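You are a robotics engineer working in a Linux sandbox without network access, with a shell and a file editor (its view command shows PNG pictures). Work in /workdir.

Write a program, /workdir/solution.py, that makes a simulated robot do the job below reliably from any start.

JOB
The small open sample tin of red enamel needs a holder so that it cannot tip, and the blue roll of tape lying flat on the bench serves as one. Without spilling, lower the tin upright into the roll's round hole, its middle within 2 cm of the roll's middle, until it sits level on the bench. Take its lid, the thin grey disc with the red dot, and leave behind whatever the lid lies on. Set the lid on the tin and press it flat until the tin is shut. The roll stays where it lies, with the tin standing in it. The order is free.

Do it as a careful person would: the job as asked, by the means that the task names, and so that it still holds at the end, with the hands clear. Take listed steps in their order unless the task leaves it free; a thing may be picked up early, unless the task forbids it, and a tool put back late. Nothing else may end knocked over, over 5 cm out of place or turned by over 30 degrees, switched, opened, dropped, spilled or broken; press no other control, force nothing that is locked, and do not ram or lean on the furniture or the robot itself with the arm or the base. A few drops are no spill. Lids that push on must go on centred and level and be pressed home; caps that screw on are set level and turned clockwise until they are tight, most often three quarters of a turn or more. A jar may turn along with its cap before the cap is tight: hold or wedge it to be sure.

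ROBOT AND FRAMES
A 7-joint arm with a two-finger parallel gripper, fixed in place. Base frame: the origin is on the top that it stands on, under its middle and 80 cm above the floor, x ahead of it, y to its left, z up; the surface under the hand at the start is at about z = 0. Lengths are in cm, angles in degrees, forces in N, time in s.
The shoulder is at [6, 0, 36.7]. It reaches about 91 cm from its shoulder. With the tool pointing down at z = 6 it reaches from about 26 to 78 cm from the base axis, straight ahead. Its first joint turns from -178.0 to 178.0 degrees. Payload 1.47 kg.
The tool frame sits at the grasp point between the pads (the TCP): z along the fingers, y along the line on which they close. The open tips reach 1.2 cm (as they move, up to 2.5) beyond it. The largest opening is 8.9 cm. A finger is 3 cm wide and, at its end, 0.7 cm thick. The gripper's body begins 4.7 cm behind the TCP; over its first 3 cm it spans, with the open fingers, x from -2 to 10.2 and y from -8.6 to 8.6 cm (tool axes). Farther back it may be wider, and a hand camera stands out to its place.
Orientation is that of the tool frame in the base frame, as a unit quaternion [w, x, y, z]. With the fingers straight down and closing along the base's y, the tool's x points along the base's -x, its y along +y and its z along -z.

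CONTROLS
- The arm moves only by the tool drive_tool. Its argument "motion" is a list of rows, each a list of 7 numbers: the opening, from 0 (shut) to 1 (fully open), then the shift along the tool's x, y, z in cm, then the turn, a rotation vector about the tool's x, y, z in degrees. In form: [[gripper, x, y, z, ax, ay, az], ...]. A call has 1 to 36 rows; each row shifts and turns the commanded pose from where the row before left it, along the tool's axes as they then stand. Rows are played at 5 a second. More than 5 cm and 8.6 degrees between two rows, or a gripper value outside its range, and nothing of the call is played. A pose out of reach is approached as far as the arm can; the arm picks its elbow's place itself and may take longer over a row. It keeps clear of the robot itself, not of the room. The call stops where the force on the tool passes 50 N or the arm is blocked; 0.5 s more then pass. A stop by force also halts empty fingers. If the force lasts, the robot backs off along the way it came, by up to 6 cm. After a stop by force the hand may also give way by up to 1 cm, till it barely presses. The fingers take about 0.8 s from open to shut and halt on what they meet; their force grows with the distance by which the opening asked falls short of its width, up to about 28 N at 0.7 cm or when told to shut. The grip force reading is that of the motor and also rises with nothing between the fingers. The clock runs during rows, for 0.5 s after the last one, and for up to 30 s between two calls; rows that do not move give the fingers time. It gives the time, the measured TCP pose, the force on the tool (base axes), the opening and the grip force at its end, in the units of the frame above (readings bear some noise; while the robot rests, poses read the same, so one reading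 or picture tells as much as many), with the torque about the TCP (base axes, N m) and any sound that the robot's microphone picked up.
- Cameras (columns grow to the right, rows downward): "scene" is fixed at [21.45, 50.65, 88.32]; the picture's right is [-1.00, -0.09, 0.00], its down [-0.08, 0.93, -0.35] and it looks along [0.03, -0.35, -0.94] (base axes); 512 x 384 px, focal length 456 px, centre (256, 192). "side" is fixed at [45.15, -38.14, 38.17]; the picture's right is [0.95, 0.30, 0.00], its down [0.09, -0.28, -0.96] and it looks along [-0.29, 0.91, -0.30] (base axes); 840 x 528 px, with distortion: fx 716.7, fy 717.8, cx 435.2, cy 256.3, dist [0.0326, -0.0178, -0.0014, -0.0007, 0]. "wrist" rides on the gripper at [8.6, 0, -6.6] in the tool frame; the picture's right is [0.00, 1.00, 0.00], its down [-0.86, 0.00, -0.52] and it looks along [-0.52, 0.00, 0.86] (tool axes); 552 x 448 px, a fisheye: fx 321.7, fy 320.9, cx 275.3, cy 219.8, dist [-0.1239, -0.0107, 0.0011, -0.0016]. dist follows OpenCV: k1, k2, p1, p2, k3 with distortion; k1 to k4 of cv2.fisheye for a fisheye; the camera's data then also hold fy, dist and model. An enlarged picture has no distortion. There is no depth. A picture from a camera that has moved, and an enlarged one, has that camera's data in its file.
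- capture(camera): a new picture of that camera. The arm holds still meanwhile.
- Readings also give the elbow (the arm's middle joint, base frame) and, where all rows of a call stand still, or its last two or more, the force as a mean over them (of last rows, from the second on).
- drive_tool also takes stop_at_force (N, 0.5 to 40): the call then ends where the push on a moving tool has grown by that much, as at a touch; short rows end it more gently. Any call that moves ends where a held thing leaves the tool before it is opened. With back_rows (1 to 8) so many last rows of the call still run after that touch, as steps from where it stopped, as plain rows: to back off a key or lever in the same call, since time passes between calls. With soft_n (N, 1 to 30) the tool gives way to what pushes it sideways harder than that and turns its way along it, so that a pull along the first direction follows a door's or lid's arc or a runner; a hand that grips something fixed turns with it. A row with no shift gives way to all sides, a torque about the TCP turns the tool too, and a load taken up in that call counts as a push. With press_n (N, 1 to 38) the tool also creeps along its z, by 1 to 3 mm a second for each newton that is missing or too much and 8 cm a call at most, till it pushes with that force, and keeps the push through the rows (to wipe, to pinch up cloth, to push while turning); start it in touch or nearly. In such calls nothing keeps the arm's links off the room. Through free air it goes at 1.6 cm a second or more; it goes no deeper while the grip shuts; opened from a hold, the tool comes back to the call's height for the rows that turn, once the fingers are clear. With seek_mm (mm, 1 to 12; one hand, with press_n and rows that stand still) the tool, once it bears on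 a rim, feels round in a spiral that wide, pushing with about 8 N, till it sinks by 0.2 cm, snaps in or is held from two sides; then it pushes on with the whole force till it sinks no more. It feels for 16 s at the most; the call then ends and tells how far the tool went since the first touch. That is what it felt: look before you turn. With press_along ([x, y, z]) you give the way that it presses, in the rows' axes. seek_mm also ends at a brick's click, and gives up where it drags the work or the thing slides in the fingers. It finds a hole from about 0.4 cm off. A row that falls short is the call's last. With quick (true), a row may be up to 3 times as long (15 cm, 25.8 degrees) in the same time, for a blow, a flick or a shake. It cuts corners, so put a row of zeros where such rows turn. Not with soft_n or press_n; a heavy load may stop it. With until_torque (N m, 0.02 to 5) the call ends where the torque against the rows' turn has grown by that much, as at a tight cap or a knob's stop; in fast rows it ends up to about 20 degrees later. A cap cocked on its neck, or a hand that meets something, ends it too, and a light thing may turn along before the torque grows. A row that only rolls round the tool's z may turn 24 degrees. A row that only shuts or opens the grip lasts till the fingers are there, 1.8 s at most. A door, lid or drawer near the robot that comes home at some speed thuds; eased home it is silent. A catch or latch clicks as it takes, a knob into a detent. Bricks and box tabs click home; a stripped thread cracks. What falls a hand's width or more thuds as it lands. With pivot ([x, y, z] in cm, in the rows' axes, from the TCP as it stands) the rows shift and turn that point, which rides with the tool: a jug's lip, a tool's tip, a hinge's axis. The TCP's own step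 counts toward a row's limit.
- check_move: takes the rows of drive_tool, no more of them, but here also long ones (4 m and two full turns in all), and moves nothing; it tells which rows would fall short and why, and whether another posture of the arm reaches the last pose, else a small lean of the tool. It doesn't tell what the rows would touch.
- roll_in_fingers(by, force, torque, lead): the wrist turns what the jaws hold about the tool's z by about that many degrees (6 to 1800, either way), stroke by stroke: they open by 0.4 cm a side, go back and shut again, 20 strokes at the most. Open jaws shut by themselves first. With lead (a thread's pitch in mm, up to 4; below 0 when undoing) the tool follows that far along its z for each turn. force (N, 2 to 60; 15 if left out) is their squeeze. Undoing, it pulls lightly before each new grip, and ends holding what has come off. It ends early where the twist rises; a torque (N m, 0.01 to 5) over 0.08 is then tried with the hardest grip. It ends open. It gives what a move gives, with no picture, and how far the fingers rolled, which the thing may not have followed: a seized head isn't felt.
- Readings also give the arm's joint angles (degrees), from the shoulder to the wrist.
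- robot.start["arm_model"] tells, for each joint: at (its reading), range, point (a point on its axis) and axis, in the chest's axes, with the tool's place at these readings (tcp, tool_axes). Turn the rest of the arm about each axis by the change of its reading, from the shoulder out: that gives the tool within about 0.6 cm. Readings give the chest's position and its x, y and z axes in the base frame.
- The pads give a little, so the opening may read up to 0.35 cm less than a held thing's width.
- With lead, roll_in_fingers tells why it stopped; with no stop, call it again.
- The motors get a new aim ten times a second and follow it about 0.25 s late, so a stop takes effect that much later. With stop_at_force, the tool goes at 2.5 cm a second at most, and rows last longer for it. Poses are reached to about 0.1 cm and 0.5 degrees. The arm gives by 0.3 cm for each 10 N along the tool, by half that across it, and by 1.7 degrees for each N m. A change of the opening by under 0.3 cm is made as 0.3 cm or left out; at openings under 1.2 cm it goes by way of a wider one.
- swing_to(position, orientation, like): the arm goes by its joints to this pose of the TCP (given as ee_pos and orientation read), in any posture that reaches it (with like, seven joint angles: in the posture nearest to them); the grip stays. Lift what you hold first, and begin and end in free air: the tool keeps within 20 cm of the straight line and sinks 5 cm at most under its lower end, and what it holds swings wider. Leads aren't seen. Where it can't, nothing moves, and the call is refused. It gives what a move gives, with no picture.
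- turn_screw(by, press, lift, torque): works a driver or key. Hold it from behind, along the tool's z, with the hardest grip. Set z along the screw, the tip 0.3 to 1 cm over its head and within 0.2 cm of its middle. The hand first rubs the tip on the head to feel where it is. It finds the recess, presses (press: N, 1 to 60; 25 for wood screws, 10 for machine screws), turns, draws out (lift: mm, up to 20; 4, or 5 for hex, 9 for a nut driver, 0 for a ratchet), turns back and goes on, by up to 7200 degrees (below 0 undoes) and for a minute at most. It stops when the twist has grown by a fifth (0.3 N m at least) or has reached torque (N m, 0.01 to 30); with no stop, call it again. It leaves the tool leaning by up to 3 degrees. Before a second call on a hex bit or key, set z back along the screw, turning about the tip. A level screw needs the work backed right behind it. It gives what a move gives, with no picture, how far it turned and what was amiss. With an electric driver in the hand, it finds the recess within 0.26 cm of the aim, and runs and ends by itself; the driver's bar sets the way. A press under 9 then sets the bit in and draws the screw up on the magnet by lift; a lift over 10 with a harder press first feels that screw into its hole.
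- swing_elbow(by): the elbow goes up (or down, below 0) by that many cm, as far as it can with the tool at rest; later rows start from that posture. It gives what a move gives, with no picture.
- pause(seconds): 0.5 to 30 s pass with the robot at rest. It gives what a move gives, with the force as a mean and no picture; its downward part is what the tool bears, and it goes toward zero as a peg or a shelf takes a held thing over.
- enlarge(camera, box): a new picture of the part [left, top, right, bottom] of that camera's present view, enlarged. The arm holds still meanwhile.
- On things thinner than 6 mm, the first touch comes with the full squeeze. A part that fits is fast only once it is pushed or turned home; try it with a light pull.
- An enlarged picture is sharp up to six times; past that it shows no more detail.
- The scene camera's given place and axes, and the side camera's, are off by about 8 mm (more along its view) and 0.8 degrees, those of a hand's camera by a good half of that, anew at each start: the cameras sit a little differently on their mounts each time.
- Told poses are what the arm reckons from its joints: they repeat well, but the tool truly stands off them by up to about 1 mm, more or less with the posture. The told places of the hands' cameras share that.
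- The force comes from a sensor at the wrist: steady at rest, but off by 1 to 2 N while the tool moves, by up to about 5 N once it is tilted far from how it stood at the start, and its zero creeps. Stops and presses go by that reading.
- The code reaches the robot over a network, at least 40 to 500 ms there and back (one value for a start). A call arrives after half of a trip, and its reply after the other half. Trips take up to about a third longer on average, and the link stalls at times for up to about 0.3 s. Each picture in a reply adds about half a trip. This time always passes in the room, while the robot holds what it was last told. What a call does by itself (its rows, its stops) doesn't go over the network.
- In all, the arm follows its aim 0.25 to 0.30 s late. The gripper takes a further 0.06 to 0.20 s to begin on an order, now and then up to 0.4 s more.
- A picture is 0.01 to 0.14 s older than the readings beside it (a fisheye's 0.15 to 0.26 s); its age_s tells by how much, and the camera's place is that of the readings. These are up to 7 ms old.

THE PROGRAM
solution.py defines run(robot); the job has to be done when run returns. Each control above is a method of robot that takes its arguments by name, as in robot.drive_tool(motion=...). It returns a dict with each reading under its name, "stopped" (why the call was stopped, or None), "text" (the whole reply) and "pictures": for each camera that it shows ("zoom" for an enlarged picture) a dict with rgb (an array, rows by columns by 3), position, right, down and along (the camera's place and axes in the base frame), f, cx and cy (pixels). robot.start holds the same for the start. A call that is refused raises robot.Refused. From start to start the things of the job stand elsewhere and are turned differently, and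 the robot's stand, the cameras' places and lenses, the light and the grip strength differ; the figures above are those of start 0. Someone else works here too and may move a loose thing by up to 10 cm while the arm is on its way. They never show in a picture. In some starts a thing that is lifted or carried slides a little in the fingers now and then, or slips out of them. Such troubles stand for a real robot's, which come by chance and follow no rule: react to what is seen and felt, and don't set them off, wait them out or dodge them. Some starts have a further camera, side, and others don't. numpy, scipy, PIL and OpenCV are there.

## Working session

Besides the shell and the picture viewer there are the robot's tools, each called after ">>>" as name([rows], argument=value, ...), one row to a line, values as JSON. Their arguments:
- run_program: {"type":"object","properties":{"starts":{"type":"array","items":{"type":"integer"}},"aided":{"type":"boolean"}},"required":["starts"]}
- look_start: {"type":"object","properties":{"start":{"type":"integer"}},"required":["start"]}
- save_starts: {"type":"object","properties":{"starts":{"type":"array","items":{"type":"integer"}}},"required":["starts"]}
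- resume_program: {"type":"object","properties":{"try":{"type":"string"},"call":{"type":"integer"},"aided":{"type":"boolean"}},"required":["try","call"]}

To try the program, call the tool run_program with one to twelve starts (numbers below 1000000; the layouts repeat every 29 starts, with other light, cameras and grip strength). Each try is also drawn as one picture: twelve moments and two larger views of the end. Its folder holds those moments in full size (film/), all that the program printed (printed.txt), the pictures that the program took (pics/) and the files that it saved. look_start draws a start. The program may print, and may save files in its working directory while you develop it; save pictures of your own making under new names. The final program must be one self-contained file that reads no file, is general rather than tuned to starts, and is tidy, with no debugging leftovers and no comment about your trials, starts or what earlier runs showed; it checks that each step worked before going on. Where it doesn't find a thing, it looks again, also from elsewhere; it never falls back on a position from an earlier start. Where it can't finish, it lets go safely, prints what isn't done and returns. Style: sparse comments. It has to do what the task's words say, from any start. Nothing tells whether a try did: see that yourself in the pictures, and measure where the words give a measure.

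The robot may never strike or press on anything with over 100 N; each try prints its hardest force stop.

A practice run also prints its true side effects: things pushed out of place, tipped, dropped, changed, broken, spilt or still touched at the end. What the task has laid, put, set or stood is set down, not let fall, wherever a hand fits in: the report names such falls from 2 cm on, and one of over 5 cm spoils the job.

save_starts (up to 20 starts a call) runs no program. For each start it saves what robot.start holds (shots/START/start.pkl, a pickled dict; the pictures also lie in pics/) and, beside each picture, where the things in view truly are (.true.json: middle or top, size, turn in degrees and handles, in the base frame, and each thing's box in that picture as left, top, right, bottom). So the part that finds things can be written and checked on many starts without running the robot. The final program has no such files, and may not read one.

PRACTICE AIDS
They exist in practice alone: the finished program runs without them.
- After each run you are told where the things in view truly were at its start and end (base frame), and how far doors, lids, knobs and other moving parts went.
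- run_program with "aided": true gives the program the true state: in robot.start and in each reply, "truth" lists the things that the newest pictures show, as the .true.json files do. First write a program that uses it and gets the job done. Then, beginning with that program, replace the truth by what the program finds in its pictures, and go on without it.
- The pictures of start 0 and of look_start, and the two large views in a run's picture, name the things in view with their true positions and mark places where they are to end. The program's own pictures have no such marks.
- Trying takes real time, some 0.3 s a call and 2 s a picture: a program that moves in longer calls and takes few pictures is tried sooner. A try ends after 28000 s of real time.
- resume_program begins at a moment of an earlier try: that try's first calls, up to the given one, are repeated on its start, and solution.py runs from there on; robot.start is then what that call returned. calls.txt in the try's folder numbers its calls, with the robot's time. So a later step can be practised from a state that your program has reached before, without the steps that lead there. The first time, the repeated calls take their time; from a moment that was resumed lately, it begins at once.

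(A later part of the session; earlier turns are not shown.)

>>> run_program(starts=[1,2,3,4,5,6,7,8,9,10,11,12], aided=true)

```text
start 1: the program ran to its end; ended at 144 s after 95 calls; force stops 0; side effects: none; picture: runs/007_start1/film.png
truly, at the start (base frame, cm): small enamel tin middle [31.8, 30.7, 3.6], turned 33.0 degrees; paint bench middle [28.3, -14.1, -40.0], turned 135.0 degrees; masking tape middle [50.7, 34.0, 1.3], turned 135.0 degrees; lid middle [22.6, 48.1, 6.4], turned 135.0 degrees; dial middle [22.6, 48.1, 4.8], turned to 0.0 degrees (shut 0.0, open 355.0); spray cup middle [34.5, -12.3, 6.0], turned 135.0 degrees; kitchen timer middle [22.6, 48.1, 1.7], turned 135.0 degrees
truly, at the end (base frame, cm): small enamel tin middle [50.7, 34.0, 3.6], turned 20.0 degrees; paint bench middle [28.3, -14.1, -40.0], turned 135.0 degrees; lid middle [50.7, 34.0, 7.3], turned 102.0 degrees; masking tape middle [50.7, 34.0, 1.3], turned 135.0 degrees; dial middle [22.6, 48.1, 4.8], turned to 0.0 degrees (shut 0.0, open 355.0); kitchen timer middle [22.6, 48.1, 1.7], turned 135.0 degrees
truly, parts that move: dial turns from 0 (shut) to 355 (open) degrees: 0 at the start, 0 to 0 on the way, 0 at the end
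16 calib roll 6 [50.719 34.137  2.563] [-0.22   0.773 -0.569 -0.132  0.206  0.217] 0.006
23 lid [22.608 48.177  6.589] [22.58  48.208  6.466] [22.583 48.178  6.431] 0.531 0.592
29 in hand [-0.039 -0.009  1.357] [0.015 0.007 1.   ]
37 tin [31.814 30.768  6.783] (array([31.794, 30.805,  6.783]), 45)
38 in hand [-0.059 -0.074  1.357] [ 0.004 -0.001  1.   ]
41 in hand [-0.063 -0.046  1.346] [ 0.003 -0.001  1.   ]
41 set down True [0.027 0.06  0.031] [0.01, -0.01, 0.0] [-0.2 -0.3  0.5]
45 seated [0.061 0.034 0.75 ] 0.639
   # 53 shove<press_lid<shut_tin 83.1  {'heard': 'snap'}
56 press [-4.73 -5.7  34.78] ['', '', '', '', 'snap', '', '', '']
70 shut dot [31.92  30.877  7.374] 0.614
76 in hand [ 0.021 -0.066 -1.862] [0.009 0.015 1.   ]
77 weight 2.62
78 in hand [ 0.05  -0.046 -1.863] [ 0.001 -0.001  1.   ]
81 roll [50.705 34.113  2.563] (array([50.68 , 34.149,  2.563]), 93)
82 in hand [ 0.01  -0.086 -1.875] [-0.001  0.002  1.   ]
87 in hand [ 0.018 -0.088 -1.88 ] [-0.003  0.004  1.   ]
87 set down True [-0.01  -0.082 -0.083] [-0.01, 0.05, 0.0] [ 0.3  0.  -2.2]
95 end [50.71  34.113  7.519] 0.296 [50.685 34.127  2.563]
Done: the tin is shut and stands in the roll.

start 2: the program ran to its end; ended at 155 s after 96 calls; force stops 0; side effects: none; picture: runs/007_start2/film.png
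truly, at the start (base frame, cm): small enamel tin middle [67.7, 12.6, 3.6], turned 42.0 degrees; paint bench middle [28.3, -14.1, -40.0], turned 135.0 degrees; spray cup middle [34.5, -12.3, 6.0], turned 135.0 degrees; water bottle cap middle [47.6, -22.2, 0.6], turned 135.0 degrees; masking tape middle [37.2, 24.7, 1.3], turned 135.0 degrees; dust sheet middle [19.4, -23.0, 0.0], its own corners [[91.6, -38.5, 0.0], [3.9, 49.1, 0.0], [-52.7, -7.4, 0.0], [35.0, -95.1, 0.0]], 100% lying open; paint can key middle [45.0, -35.7, 0.3], turned 174.0 degrees
truly, at the end (base frame, cm): small enamel tin middle [37.1, 24.7, 3.6], turned 70.0 degrees; paint bench middle [28.3, -14.1, -40.0], turned 135.0 degrees; lid middle [37.1, 24.7, 7.3], turned 103.0 degrees; masking tape middle [37.2, 24.7, 1.3], turned 135.0 degrees; dial middle [22.6, 48.1, 4.8], turned to 0.0 degrees (shut 0.0, open 355.0); kitchen timer middle [22.6, 48.1, 1.7], turned 135.0 degrees; spray cup middle [34.5, -12.3, 6.0], turned 135.0 degrees
truly, parts that move: dial turns from 0 (shut) to 355 (open) degrees: 0 at the start, 0 to 0 on the way, 0 at the end
16 calib roll 6 [37.185 24.681  2.54 ] [ 0.426  0.564  0.699  0.117  0.16  -0.232] 0.011
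23 lid [22.698 48.003  6.568] [22.65  48.086  6.531] [22.639 48.031  6.454] 0.54 0.789
29 in hand [0.121 0.081 1.295] [0.003 0.015 1.   ]
37 tin [67.741 12.492  6.76 ] (array([67.769, 12.503,  6.76 ]), 45)
38 in hand [0.139 0.117 1.328] [-0.007  0.002  1.   ]
41 in hand [0.114 0.075 1.335] [-0.01   0.001  1.   ]
41 set down True [0.034 0.039 0.055] [-0.08, 0.01, 0.0] [0.1 0.2 0.7]
45 seated [0.024 0.047 0.832] 0.566
   # 54 shove<press_lid<shut_tin 89.9  {'heard': 'snap'}
60 press [-6.07 -0.53 34.94] ['', '', '', '', '', 'snap', '', '', '', '', '', '']
74 shut dot [67.808 12.508  7.469] 0.604
79 in hand [ 0.083  0.104 -1.985] [0.018 0.002 1.   ]
80 weight 2.33
81 in hand [ 0.048  0.112 -1.99 ] [-0.     0.001  1.   ]
84 roll [37.189 24.636  2.54 ] (array([37.207, 24.669,  2.54 ]), 95)
85 in hand [ 0.068  0.126 -2.018] [ 0.008 -0.001  1.   ]
88 in hand [ 0.054  0.102 -2.003] [ 0.007 -0.002  1.   ]
88 set down True [-0.015 -0.013  0.033] [-0.04, 0.0, -0.01] [ 0.   0.3 -2. ]
96 end [37.143 24.595  7.501] 0.45 [37.169 24.657  2.54 ]
Done: the tin is shut and stands in the roll.

start 3: the program ran to its end; ended at 138 s after 94 calls; force stops 0; side effects: none; picture: runs/007_start3/film.png
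truly, at the start (base frame, cm): small enamel tin middle [62.9, 13.3, 3.6], turned -143.0 degrees; paint bench middle [28.3, -14.1, -40.0], turned 135.0 degrees; lid middle [22.6, 48.1, 6.4], turned 135.0 degrees; dial middle [22.6, 48.1, 4.8], turned to 0.0 degrees (shut 0.0, open 355.0); kitchen timer middle [22.6, 48.1, 1.7], turned 135.0 degrees; bare batten middle [-11.5, 45.1, 0.9], turned -137.0 degrees; masking tape middle [43.5, 22.4, 1.3], turned 135.0 degrees
truly, at the end (base frame, cm): small enamel tin middle [43.5, 22.4, 3.6], turned -126.0 degrees; paint bench middle [28.3, -14.1, -40.0], turned 135.0 degrees; lid middle [43.5, 22.4, 7.3], turned 96.0 degrees; masking tape middle [43.5, 22.4, 1.3], turned 135.0 degrees; dial middle [22.6, 48.1, 4.8], turned to 0.0 degrees (shut 0.0, open 355.0); spray cup middle [34.5, -12.3, 6.0], turned 135.0 degrees; kitchen timer middle [22.6, 48.1, 1.7], turned 135.0 degrees
truly, parts that move: dial turns from 0 (shut) to 355 (open) degrees: 0 at the start, 0 to 0 on the way, 0 at the end
16 calib roll 6 [43.527 22.495  2.396] [-0.342 -0.469  0.298 -0.159 -0.293 -0.005] 0.008
23 lid [22.652 48.254  6.518] [22.618 48.291  6.459] [22.621 48.257  6.426] 0.348 0.592
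30 in hand [ 0.077 -0.071  1.438] [-0.009  0.016  1.   ]
38 tin [62.963 13.384  6.616] (array([62.963, 13.396,  6.616]), 58)
39 in hand [-0.033 -0.125  1.436] [-0.004 -0.005  1.   ]
42 in hand [-0.034 -0.105  1.435] [-0.003 -0.005  1.   ]
42 set down True [ 0.012 -0.009  0.17 ] [-0.03, -0.04, -0.01] [-0.1  0.3  0.2]
46 seated [ 0.02  -0.02   0.893] 0.516
   # 55 shove<press_lid<shut_tin 84.2  {'heard': 'snap'}
59 press [-7.11 -0.19 34.64] ['', '', '', '', '', 'snap', '', '', '', '']
73 shut dot [62.997 13.349  7.376] 0.524
78 in hand [ 0.11  -0.134 -2.047] [0.016 0.009 1.   ]
79 weight 2.22
80 in hand [ 0.075 -0.138 -2.05 ] [-0.001 -0.     1.   ]
82 roll [43.528 22.471  2.396] (array([43.522, 22.497,  2.396]), 95)
83 in hand [ 0.066 -0.086 -2.029] [0.002 0.002 1.   ]
86 in hand [ 0.085 -0.129 -2.023] [ 0.001 -0.002  1.   ]
86 set down True [-0.011  0.097  0.087] [0.0, -0.04, -0.01] [-0.3  0.  -2.4]
94 end [43.54  22.539  7.48 ] 0.41 [43.535 22.517  2.396]
Done: the tin is shut and stands in the roll.

start 4: the program ran to its end; ended at 139 s after 92 calls; force stops 0; side effects: none; picture: runs/007_start4/film.png
truly, at the start (base frame, cm): small enamel tin middle [42.6, 25.3, 3.6], turned -96.0 degrees; paint bench middle [28.3, -14.1, -40.0], turned 135.0 degrees; lid middle [22.6, 48.1, 6.4], turned 135.0 degrees; dial middle [22.6, 48.1, 4.8], turned to 0.0 degrees (shut 0.0, open 355.0); masking tape middle [25.9, 32.3, 1.3], turned 135.0 degrees; kitchen timer middle [22.6, 48.1, 1.7], turned 135.0 degrees
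truly, at the end (base frame, cm): small enamel tin middle [25.8, 32.3, 3.6], turned -72.0 degrees; paint bench middle [28.3, -14.1, -40.0], turned 135.0 degrees; lid middle [25.8, 32.3, 7.3], turned 116.0 degrees; masking tape middle [25.9, 32.3, 1.3], turned 135.0 degrees; dial middle [22.6, 48.1, 4.8], turned to 0.1 degrees (shut 0.0, open 355.0); kitchen timer middle [22.6, 48.1, 1.7], turned 135.0 degrees; bare batten middle [-10.2, 46.4, 0.9], turned -137.0 degrees; spray cup middle [34.5, -12.3, 6.0], turned 135.0 degrees
truly, parts that move: dial turns from 0 (shut) to 355 (open) degrees: 0 at the start, 0 to 0.1 on the way, 0.1 at the end
16 calib tin 6 [42.657 25.343  6.699] [ 0.21  -0.112 -0.603 -0.119 -0.45   0.392] 0.006
23 lid [22.715 48.154  6.545] [22.722 48.201  6.469] [22.715 48.16   6.422] 0.376 0.533
29 in hand [0.07  0.017 1.397] [-0.003  0.013  1.   ]
37 tin [42.655 25.341  6.699] (array([42.655, 25.381,  6.699]), 45)
38 in hand [ 0.06  -0.054  1.43 ] [-0.001  0.006  1.   ]
41 in hand [ 0.094 -0.021  1.399] [-0.     0.005  1.   ]
41 set down True [ 0.023 -0.001  0.102] [0.02, -0.02, -0.01] [-0.1  0.2  0.4]
45 seated [-0.004  0.016  0.845] 0.618
   # 53 shove<press_lid<shut_tin 83.4  {'heard': 'snap'}
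56 press [-6.81 -5.37 35.64] ['', '', '', '', 'snap', '', '', '']
70 shut dot [42.652 25.361  7.384] 0.672
75 in hand [ 0.111 -0.04  -2.037] [0.014 0.008 1.   ]
76 weight 2.38
77 in hand [ 0.121 -0.05  -1.985] [-0.001  0.001  1.   ]
80 roll [26.033 32.356  2.479] (array([26.017, 32.379,  2.479]), 98)
81 in hand [ 0.097 -0.031 -1.994] [-0.008  0.008  1.   ]
84 in hand [ 0.013 -0.051 -1.962] [-0.01   0.008  1.   ]
84 set down True [-0.084 -0.048  0.023] [0.03, -0.01, 0.0] [-0.1 -0.1 -2. ]
92 end [25.937 32.364  7.523] 0.417 [26.042 32.336  2.479]
Done: the tin is shut and stands in the roll.

start 5: the program ran to its end; ended at 136 s after 95 calls; force stops 0; side effects: none; picture: runs/007_start5/film.png
truly, at the start (base frame, cm): small enamel tin middle [47.4, 32.2, 3.6], turned 166.0 degrees; paint bench middle [28.3, -21.2, -40.0], turned 135.0 degrees; masking tape middle [31.9, 24.3, 1.3], turned 135.0 degrees; lid middle [22.6, 41.0, 6.4], turned 135.0 degrees; dial middle [22.6, 41.0, 4.8], turned to 0.0 degrees (shut 0.0, open 355.0); kitchen timer middle [22.6, 41.0, 1.7], turned 135.0 degrees
truly, at the end (base frame, cm): small enamel tin middle [31.8, 24.2, 3.6], turned 171.0 degrees; paint bench middle [28.3, -21.2, -40.0], turned 135.0 degrees; lid middle [31.8, 24.2, 7.3], turned 110.0 degrees; masking tape middle [31.9, 24.3, 1.3], turned 135.0 degrees; dial middle [22.6, 41.0, 4.8], turned to 0.0 degrees (shut 0.0, open 355.0); kitchen timer middle [22.6, 41.0, 1.7], turned 135.0 degrees; spray cup middle [34.5, -19.4, 6.0], turned 135.0 degrees
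truly, parts that move: dial turns from 0 (shut) to 355 (open) degrees: 0 at the start, 0 to 0 on the way, 0 at the end
16 calib tin 6 [47.43  32.163  6.721] [ 0.353  0.287 -0.446  0.635 -0.265  0.015] 0.009
23 lid [22.705 40.972  6.606] [22.706 40.987  6.505] [22.693 40.951  6.456] 0.521 0.496
29 in hand [-0.008  0.057  1.344] [-0.007  0.013  1.   ]
37 tin [47.427 32.128  6.721] (array([47.413, 32.117,  6.721]), 45)
38 in hand [-0.015  0.097  1.343] [ 0.005 -0.001  1.   ]
41 in hand [0.01  0.118 1.35 ] [ 0.005 -0.     1.   ]
41 set down True [0.043 0.012 0.089] [-0.01, 0.06, 0.01] [0.4 0.1 0.3]
45 seated [0.054 0.044 0.856] 0.516
   # 56 shove<press_lid<shut_tin 82.3  {'heard': 'snap'}
59 press [-6.56 -4.19 34.08] ['', '', '', '', '', 'snap', '', '', '']
73 shut dot [47.465 32.155  7.402] 0.551
78 in hand [ 0.119  0.093 -2.056] [0.015 0.005 1.   ]
79 weight 2.15
80 in hand [ 0.088  0.085 -2.001] [-0.003  0.004  1.   ]
82 roll [31.93  24.186  2.501] (array([31.927, 24.168,  2.501]), 94)
83 in hand [ 0.128  0.085 -2.06 ] [-0.003  0.001  1.   ]
87 in hand [ 0.067  0.088 -2.017] [-0.001  0.005  1.   ]
87 set down True [-0.061 -0.069  0.016] [-0.02, 0.01, 0.01] [ 0.   0.1 -2.3]
95 end [31.87  24.171  7.552] 0.425 [31.92  24.186  2.501]
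Done: the tin is shut and stands in the roll.

start 6: the program ran to its end; ended at 237 s after 148 calls; force stops 0; side effects: none; picture: runs/007_start6/film.png
truly, at the start (base frame, cm): small enamel tin middle [69.1, 12.7, 3.6], turned 30.0 degrees; paint bench middle [28.3, -14.1, -40.0], turned 135.0 degrees; lid middle [22.6, 48.1, 6.4], turned 135.0 degrees; dial middle [22.6, 48.1, 4.8], turned to 0.0 degrees (shut 0.0, open 355.0); masking tape middle [31.6, 40.5, 1.3], turned 135.0 degrees; kitchen timer middle [22.6, 48.1, 1.7], turned 135.0 degrees
truly, at the end (base frame, cm): small enamel tin middle [31.5, 40.5, 3.6], turned 68.0 degrees; paint bench middle [28.3, -14.1, -40.0], turned 135.0 degrees; lid middle [31.5, 40.5, 7.3], turned 111.0 degrees; masking tape middle [31.6, 40.5, 1.3], turned 135.0 degrees; dial middle [22.6, 48.1, 4.8], turned to 0.0 degrees (shut 0.0, open 355.0); kitchen timer middle [22.6, 48.1, 1.7], turned 135.0 degrees; bare batten middle [-9.1, 47.4, 0.9], turned -137.0 degrees
truly, parts that move: dial turns from 0 (shut) to 355 (open) degrees: 0 at the start, 0 to 0 on the way, 0 at the end
15 calib roll 6 [31.64  40.545  2.611] [ 0.025 -0.442  0.158 -0.188 -0.7   -0.289] 0.012
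22 lid [22.677 48.123  6.618] [22.722 48.125  6.584] [22.704 48.106  6.557] 0.585 0.726
28 in hand [-0.017  0.225  1.433] [-0.005  0.018  1.   ]
36 tin [69.187 12.715  6.831] (array([69.157, 12.651,  6.831]), 55)
37 in hand [-0.022  0.127  1.352] [-0.008  0.009  1.   ]
42 in hand [0.03  0.168 1.347] [-0.008  0.008  1.   ]
42 set down True [0.041 0.009 0.063] [0.03, -0.03, 0.0] [-0.4 -0.1  0.6]
46 seated [-0.023  0.031  0.798] 0.693
   # 55 shove<press_lid<shut_tin 90.8  {'heard': 'snap'}
62 press [-5.13 -0.6  34.38] ['', '', '', '', '', 'snap', '', '', '', '', '', '', '']
76 shut dot [69.088 12.691  7.473] 0.678
83 in hand [ 0.002  0.178 -1.98 ] [ 0.019 -0.001  1.   ]
84 weight 2.72
85 in hand [ 0.036  0.176 -1.95 ] [-0.002  0.001  1.   ]
   # 87 move<travel<hold_at<carry_tin<aim_at_roll 140.8 stopped in row 12: the held thing left the tool; the commanded pose is now the measured one {}
Beginning the step again: the tin slipped out of the fingers.
100 shut dot [55.12  23.684  7.475] 0.662
106 in hand [ 0.022  0.198 -1.992] [0.019 0.003 1.   ]
107 weight 2.37
108 in hand [ 0.009  0.181 -1.937] [-0. -0.  1.]
   # 110 move<travel<hold_at<carry_tin<aim_at_roll 177.4 stopped in row 6: the held thing left the tool; the commanded pose is now the measured one {}
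Beginning the step again: the tin slipped out of the fingers.
123 shut dot [50.335 27.957  7.535] 0.678
129 in hand [ 0.034  0.178 -2.023] [0.019 0.005 1.   ]
130 weight 2.66
131 in hand [-0.015  0.19  -0.235] [-0.002  0.003  1.   ]
134 roll [31.625 40.555  2.611] (array([31.685, 40.503,  2.611]), 96)
135 in hand [-0.05   0.196 -0.251] [-0.004  0.002  1.   ]
140 in hand [-0.06   0.24  -0.254] [-0.001  0.001  1.   ]
140 set down True [-0.045 -0.051  0.003] [0.02, 0.0, -0.01] [ 0.   0.  -2.3]
148 end [31.554 40.512  7.612] 0.617 [31.588 40.533  2.611]
Done: the tin is shut and stands in the roll.

start 7: the program ran to its end; ended at 159 s after 99 calls; force stops 0; side effects: none; picture: runs/007_start7/film.png
truly, at the start (base frame, cm): small enamel tin middle [64.2, -24.0, 3.6], turned -101.0 degrees; paint bench middle [35.0, 15.0, -40.0], turned 0.0 degrees; spray cup middle [31.9, 9.3, 6.0], turned 0.0 degrees; dust sheet middle [35.0, 27.5, 0.0], its own corners [[-27.0, -12.5, 0.0], [97.0, -12.5, 0.0], [97.0, 67.5, 0.0], [-27.0, 67.5, 0.0]], 100% lying open; primer can middle [27.3, 45.3, 9.4], turned 0.0 degrees; water bottle cap middle [15.6, 7.0, 0.6], turned 0.0 degrees; primer can lid middle [54.7, 51.5, 0.5], turned 25.0 degrees
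truly, at the end (base frame, cm): small enamel tin middle [81.6, -14.2, 3.6], turned -104.0 degrees; paint bench middle [35.0, 15.0, -40.0], turned 0.0 degrees; lid middle [81.6, -14.2, 7.4], turned -8.0 degrees; masking tape middle [81.6, -14.2, 1.3], turned 0.0 degrees; dial middle [83.0, -25.0, 4.8], turned to 0.0 degrees (shut 0.0, open 355.0); kitchen timer middle [83.0, -25.0, 1.7], turned 0.0 degrees; bare batten middle [105.0, 1.3, 0.9], turned 88.0 degrees; pencilled batten middle [114.0, 0.3, 0.9], turned 92.0 degrees
truly, parts that move: dial turns from 0 (shut) to 355 (open) degrees: 0 at the start, 0 to 0 on the way, 0 at the end
16 calib tin 6 [ 64.137 -23.928   6.657] [ 0.451 -0.134  0.107 -0.185 -0.44   0.306] 0.007
23 lid [ 82.984 -24.94    6.525] [ 82.998 -24.97    6.517] [ 82.981 -24.958   6.447] 0.063 0.471
29 in hand [-0.725 -0.043  1.447] [ 0.007 -0.014  1.   ]
37 tin [ 64.198 -23.886   6.657] (array([ 64.194, -23.906,   6.657]), 91)
38 in hand [-0.748 -0.008  1.469] [-0.003  0.004  1.   ]
41 in hand [-0.743 -0.04   1.459] [-0.005  0.004  1.   ]
41 set down True [0.049 0.064 0.23 ] [-0.07, 0.11, -0.04] [ 1.5  0.4 -0.2]
45 seated [0.062 0.044 0.964] 0.317
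   # 54 shove<press_lid<shut_tin 90.9  {'heard': 'snap'}
61 press [-4.36  2.07 34.85] ['', '', '', '', '', 'snap', '', '', '', '', '', '', '']
75 shut dot [ 64.253 -23.827   7.355] 0.838
82 in hand [ 0.735 -0.033 -1.886] [ 0.016 -0.012  1.   ]
83 weight 2.54
84 in hand [ 0.723 -0.069 -1.903] [-0.001 -0.001  1.   ]
86 roll [ 81.534 -14.175   2.437] (array([ 81.548, -14.208,   2.437]), 84)
87 in hand [ 0.724 -0.013 -1.93 ] [-0.007  0.001  1.   ]
91 in hand [ 0.728 -0.028 -1.908] [-0.005 -0.001  1.   ]
91 set down True [ 0.077 -0.016  0.154] [0.05, 0.09, 0.01] [ 0.9 -0.3 -1.6]
99 end [ 81.582 -14.186   7.529] 0.463 [ 81.557 -14.173   2.437]
Done: the tin is shut and stands in the roll.

start 8: the program ran to its end; ended at 146 s after 98 calls; force stops 0; side effects: none; picture: runs/007_start8/film.png
truly, at the start (base frame, cm): small enamel tin middle [71.3, 12.3, 3.6], turned -158.0 degrees; paint bench middle [28.3, -14.1, -40.0], turned 135.0 degrees; lid middle [22.6, 48.1, 6.4], turned 135.0 degrees; dial middle [22.6, 48.1, 4.8], turned to 0.0 degrees (shut 0.0, open 355.0); kitchen timer middle [22.6, 48.1, 1.7], turned 135.0 degrees; masking tape middle [44.0, 24.9, 1.3], turned 135.0 degrees; bare batten middle [-8.7, 47.9, 0.9], turned -137.0 degrees
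truly, at the end (base frame, cm): small enamel tin middle [43.9, 24.9, 3.6], turned -136.0 degrees; paint bench middle [28.3, -14.1, -40.0], turned 135.0 degrees; lid middle [43.9, 24.9, 7.3], turned 95.0 degrees; masking tape middle [44.0, 24.9, 1.3], turned 135.0 degrees; dial middle [22.6, 48.1, 4.8], turned to 0.0 degrees (shut 0.0, open 355.0); kitchen timer middle [22.6, 48.1, 1.7], turned 135.0 degrees; spray cup middle [34.5, -12.3, 6.0], turned 135.0 degrees
truly, parts that move: dial turns from 0 (shut) to 355 (open) degrees: 0 at the start, 0 to 0 on the way, 0 at the end
16 calib roll 5 [43.929 24.819  2.496] [0.866 0.178 1.419 0.505 0.026 0.146] 0.002
23 lid [22.663 47.973  6.511] [22.664 48.003  6.486] [22.655 47.985  6.462] 0.382 0.715
29 in hand [0.066 0.065 1.328] [0.007 0.012 1.   ]
37 tin [71.27  12.165  6.716] (array([71.295, 12.158,  6.716]), 48)
38 in hand [0.106 0.17  1.317] [-0.007 -0.001  1.   ]
42 in hand [0.071 0.116 1.341] [-0.003 -0.001  1.   ]
42 set down True [-0.015 -0.003  0.032] [0.0, -0.01, 0.01] [ 0.  -0.2  0.8]
46 seated [-0.029  0.068  0.816] 0.779
   # 57 shove<press_lid<shut_tin 87.6  {'heard': 'snap'}
63 press [-4.99 -0.48 34.64] ['', '', '', '', '', '', 'snap', '', '', '', '', '', '']
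77 shut dot [71.209 12.207  7.356] 0.805
82 in hand [ 0.054  0.187 -2.008] [ 0.02  -0.004  1.   ]
83 weight 2.69
84 in hand [ 0.021  0.149 -2.015] [0.001 0.002 1.   ]
86 roll [43.938 24.818  2.496] (array([43.964, 24.757,  2.496]), 93)
87 in hand [ 0.035  0.165 -2.014] [ 0.003 -0.     1.   ]
90 in hand [ 0.001  0.134 -2.   ] [0.    0.002 1.   ]
90 set down True [-0.005  0.029  0.024] [-0.09, 0.02, 0.0] [ 0.2  0.5 -2.3]
98 end [43.903 24.816  7.478] 0.493 [43.961 24.818  2.496]
Done: the tin is shut and stands in the roll.

start 9: the program ran to its end; ended at 191 s after 93 calls; force stops 0; side effects: none; picture: runs/007_start9/film.png
truly, at the start (base frame, cm): small enamel tin middle [44.2, 4.9, 3.6], turned -41.0 degrees; paint bench middle [24.7, -17.7, -40.0], turned 135.0 degrees; lid middle [19.1, 44.5, 6.4], turned 135.0 degrees; dial middle [19.1, 44.5, 4.8], turned to 0.0 degrees (shut 0.0, open 355.0); kitchen timer middle [19.1, 44.5, 1.7], turned 135.0 degrees; masking tape middle [24.3, 54.2, 1.3], turned 135.0 degrees
truly, at the end (base frame, cm): small enamel tin middle [24.2, 54.3, 3.6], turned 24.0 degrees; paint bench middle [24.7, -17.7, -40.0], turned 135.0 degrees; lid middle [24.2, 54.3, 7.3], turned 133.0 degrees; dial middle [19.1, 44.5, 4.8], turned to 0.0 degrees (shut 0.0, open 355.0); masking tape middle [24.3, 54.2, 1.3], turned 135.0 degrees; kitchen timer middle [19.1, 44.5, 1.7], turned 135.0 degrees; bare batten middle [-12.7, 43.8, 0.9], turned -137.0 degrees; pencilled batten middle [-18.4, 50.9, 0.9], turned -133.0 degrees
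truly, parts that move: dial turns from 0 (shut) to 355 (open) degrees: 0 at the start, 0 to 0 on the way, 0 at the end
16 calib roll 6 [24.288 54.216  2.648] [ 0.13   0.029 -0.974 -0.153 -0.222 -0.087] 0.01
23 lid [19.129 44.522  6.622] [19.148 44.544  6.553] [19.135 44.515  6.513] 0.214 0.563
29 in hand [0.022 0.071 1.414] [0.005 0.012 1.   ]
37 tin [44.222  4.866  6.868] (array([44.268,  4.836,  6.868]), 46)
38 in hand [0.028 0.05  1.426] [-0.005  0.002  1.   ]
41 in hand [0.045 0.019 1.43 ] [0.005 0.005 1.   ]
41 set down True [ 0.084  0.052 -0.098] [-0.04, -0.01, -0.01] [-0.3  0.   0.4]
45 seated [0.069 0.073 0.721] 0.803
   # 52 shove<press_lid<shut_tin 105.7  {'heard': 'snap'}
55 press [-7.09 -1.3  35.29] ['', '', '', 'snap', '', '', '']
69 shut dot [44.309  4.822  7.468] 0.733
75 in hand [ 0.108 -0.001 -1.901] [0.017 0.002 1.   ]
76 weight 2.49
77 in hand [ 0.085  0.005 -1.907] [0.005 0.002 1.   ]
80 roll [24.272 54.21   2.648] (array([24.293, 54.217,  2.648]), 97)
81 in hand [ 0.041  0.06  -1.882] [0.   0.01 1.  ]
85 in hand [ 0.053  0.056 -1.901] [-0.001  0.007  1.   ]
85 set down True [-0.034  0.032 -0.078] [-0.04, 0.04, 0.0] [ 0.   0.3 -2.3]
93 end [24.251 54.253  7.565] 0.431 [24.271 54.191  2.648]
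Done: the tin is shut and stands in the roll.

start 10: the program ran to its end; ended at 158 s after 93 calls; force stops 0; side effects: none; picture: runs/007_start10/film.png
truly, at the start (base frame, cm): small enamel tin middle [59.8, 10.3, 3.6], turned 77.0 degrees; paint bench middle [31.8, -17.7, -40.0], turned 135.0 degrees; masking tape middle [41.8, 17.2, 1.3], turned 135.0 degrees; lid middle [26.2, 44.5, 6.4], turned 135.0 degrees; dial middle [26.2, 44.5, 4.8], turned to 0.0 degrees (shut 0.0, open 355.0); kitchen timer middle [26.2, 44.5, 1.7], turned 135.0 degrees
truly, at the end (base frame, cm): small enamel tin middle [41.7, 17.2, 3.6], turned 91.0 degrees; paint bench middle [31.8, -17.7, -40.0], turned 135.0 degrees; lid middle [41.7, 17.2, 7.3], turned 101.0 degrees; masking tape middle [41.8, 17.2, 1.3], turned 135.0 degrees; spray cup middle [38.0, -15.9, 6.0], turned 135.0 degrees; dial middle [26.2, 44.5, 4.8], turned to 0.0 degrees (shut 0.0, open 355.0); kitchen timer middle [26.2, 44.5, 1.7], turned 135.0 degrees
truly, parts that move: dial turns from 0 (shut) to 355 (open) degrees: 0 at the start, 0 to 0 on the way, 0 at the end
16 calib tin 6 [59.798 10.308  6.593] [-0.547 -0.08   0.369 -0.068 -0.206 -0.131] 0.007
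23 lid [26.16 44.53  6.51] [26.169 44.548  6.422] [26.155 44.515  6.379] 0.584 0.755
29 in hand [0.037 0.057 1.353] [0.001 0.015 1.   ]
37 tin [59.809 10.292  6.593] (array([59.817, 10.315,  6.593]), 49)
38 in hand [0.103 0.049 1.319] [-0.002 -0.006  1.   ]
41 in hand [0.113 0.054 1.307] [-0.002 -0.006  1.   ]
41 set down True [ 0.04  -0.007  0.21 ] [0.03, -0.05, 0.0] [-0.1 -0.3  0.4]
45 seated [0.046 0.007 0.927] 0.688
   # 54 shove<press_lid<shut_tin 94.5  {'heard': 'snap'}
58 press [-6.75 -0.47 34.42] ['', '', '', '', '', 'snap', '', '', '', '']
72 shut dot [59.855 10.308  7.334] 0.676
77 in hand [ 0.079  0.071 -2.001] [0.017 0.006 1.   ]
78 weight 2.46
79 in hand [ 0.049  0.04  -2.01 ] [-0.  0.  1.]
81 roll [41.714 17.119  2.373] (array([41.751, 17.116,  2.373]), 98)
82 in hand [ 0.017  0.074 -2.003] [0.001 0.001 1.   ]
85 in hand [-0.015  0.051 -2.019] [ 0.003 -0.004  1.   ]
85 set down True [-0.037  0.068  0.096] [0.07, -0.02, -0.01] [ 0.  -0.5 -2.3]
93 end [41.761 17.139  7.476] 0.388 [41.785 17.121  2.373]
Done: the tin is shut and stands in the roll.

start 11: the program ran to its end; ended at 145 s after 91 calls; force stops 0; side effects: none; picture: runs/007_start11/film.png
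truly, at the start (base frame, cm): small enamel tin middle [51.7, 19.6, 3.6], turned 61.0 degrees; paint bench middle [28.3, -14.1, -40.0], turned 135.0 degrees; masking tape middle [38.1, 33.2, 1.3], turned 135.0 degrees; lid middle [22.6, 48.1, 6.4], turned 135.0 degrees; dial middle [22.6, 48.1, 4.8], turned to 0.0 degrees (shut 0.0, open 355.0)
truly, at the end (base frame, cm): small enamel tin middle [38.1, 33.2, 3.6], turned 80.0 degrees; paint bench middle [28.3, -14.1, -40.0], turned 135.0 degrees; lid middle [38.1, 33.2, 7.3], turned 99.0 degrees; masking tape middle [38.1, 33.2, 1.3], turned 135.0 degrees; dial middle [22.6, 48.1, 4.8], turned to 0.0 degrees (shut 0.0, open 355.0); kitchen timer middle [22.6, 48.1, 1.7], turned 135.0 degrees; spray cup middle [34.5, -12.3, 6.0], turned 135.0 degrees
truly, parts that move: dial turns from 0 (shut) to 355 (open) degrees: 0 at the start, 0 to 0 on the way, 0 at the end
15 calib tin 6 [51.64  19.561  6.822] [-0.01  -0.171 -0.065 -0.111  0.03  -0.009] 0.008
22 lid [22.572 48.026  6.611] [22.604 48.059  6.521] [22.584 48.012  6.461] 0.487 0.724
28 in hand [ 0.071 -0.024  1.366] [-0.     0.015  1.   ]
36 tin [51.628 19.549  6.822] (array([51.662, 19.553,  6.822]), 48)
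37 in hand [0.036 0.043 1.437] [ 0.001 -0.009  1.   ]
40 in hand [0.076 0.035 1.461] [ 0.001 -0.009  1.   ]
40 set down True [ 0.038  0.032 -0.043] [0.03, -0.01, -0.01] [-0.1 -0.4  0.6]
44 seated [-0.007  0.004  0.773] 0.708
   # 52 shove<press_lid<shut_tin 85.8  {'heard': 'snap'}
55 press [-8.18 -3.98 34.16] ['', '', '', '', 'snap', '', '', '']
69 shut dot [51.703 19.575  7.456] 0.746
74 in hand [-0.     0.033 -1.929] [0.019 0.006 1.   ]
75 weight 2.51
76 in hand [ 0.029  0.015 -1.91 ] [-0.001 -0.001  1.   ]
79 roll [38.041 33.133  2.602] (array([38.056, 33.133,  2.602]), 97)
80 in hand [ 0.012  0.021 -1.918] [-0.004 -0.003  1.   ]
83 in hand [ 0.047  0.036 -1.849] [-0.002  0.001  1.   ]
83 set down True [ 0.053  0.003 -0.034] [0.01, 0.05, 0.01] [ 0.3 -0.1 -2.3]
91 end [38.05  33.149  7.546] 0.523 [38.025 33.123  2.602]
Done: the tin is shut and stands in the roll.

start 12: the program ran to its end; ended at 159 s after 103 calls; force stops 0; side effects: none; picture: runs/007_start12/film.png
truly, at the start (base frame, cm): small enamel tin middle [72.4, 14.3, 3.6], turned 136.0 degrees; paint bench middle [28.3, -14.1, -40.0], turned 135.0 degrees; masking tape middle [32.6, 24.1, 1.3], turned 135.0 degrees; lid middle [22.6, 48.1, 6.4], turned 135.0 degrees; dial middle [22.6, 48.1, 4.8], turned to 0.0 degrees (shut 0.0, open 355.0); kitchen timer middle [22.6, 48.1, 1.7], turned 135.0 degrees
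truly, at the end (base frame, cm): small enamel tin middle [32.6, 24.1, 3.6], turned 166.0 degrees; paint bench middle [28.3, -14.1, -40.0], turned 135.0 degrees; lid middle [32.6, 24.1, 7.4], turned 98.0 degrees; masking tape middle [32.6, 24.1, 1.3], turned 135.0 degrees; dial middle [22.6, 48.1, 4.8], turned to 0.0 degrees (shut 0.0, open 355.0); kitchen timer middle [22.6, 48.1, 1.7], turned 135.0 degrees; spray cup middle [34.5, -12.3, 6.0], turned 135.0 degrees
truly, parts that move: dial turns from 0 (shut) to 355 (open) degrees: 0 at the start, 0 to 0 on the way, 0 at the end
16 calib roll 6 [32.475 24.024  2.621] [-0.31   0.112 -0.05  -0.293  0.063 -0.468] 0.012
23 lid [22.589 48.057  6.657] [22.554 48.064  6.533] [22.551 48.044  6.508] 0.435 0.569
30 in hand [ 0.092 -0.025  1.355] [0.01  0.007 1.   ]
38 tin [72.355 14.238  6.841] (array([72.38 , 14.254,  6.841]), 48)
39 in hand [0.083 0.033 1.445] [-0.003 -0.001  1.   ]
44 in hand [0.072 0.012 1.454] [-0.002 -0.     1.   ]
44 set down True [-0.032 -0.037 -0.004] [0.12, 0.01, 0.0] [ 0.1 -0.8  0.1]
48 seated [-0.053 -0.074  0.773] 0.567
   # 60 shove<press_lid<shut_tin 94.4  {'heard': 'snap'}
67 press [-4.75 -1.36 34.44] ['', '', '', '', '', '', 'snap', '', '', '', '', '', '', '']
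81 shut dot [72.338 14.194  7.508] 0.669
86 in hand [-0.012  0.046 -1.944] [0.019 0.006 1.   ]
87 weight 2.44
88 in hand [ 0.011  0.03  -1.965] [-0. -0.  1.]
91 roll [32.486 24.016  2.621] (array([32.512, 24.023,  2.621]), 94)
92 in hand [-0.005 -0.021 -1.547] [ 0.007 -0.001  1.   ]
95 in hand [-0.055  0.025 -1.478] [ 0.01  -0.002  1.   ]
95 set down True [-0.009  0.013 -0.013] [0.14, 0.05, -0.02] [ 0.2 -0.7 -2.7]
103 end [32.565 24.101  7.641] 0.64 [32.465 24.037  2.621]
Done: the tin is shut and stands in the roll.
```

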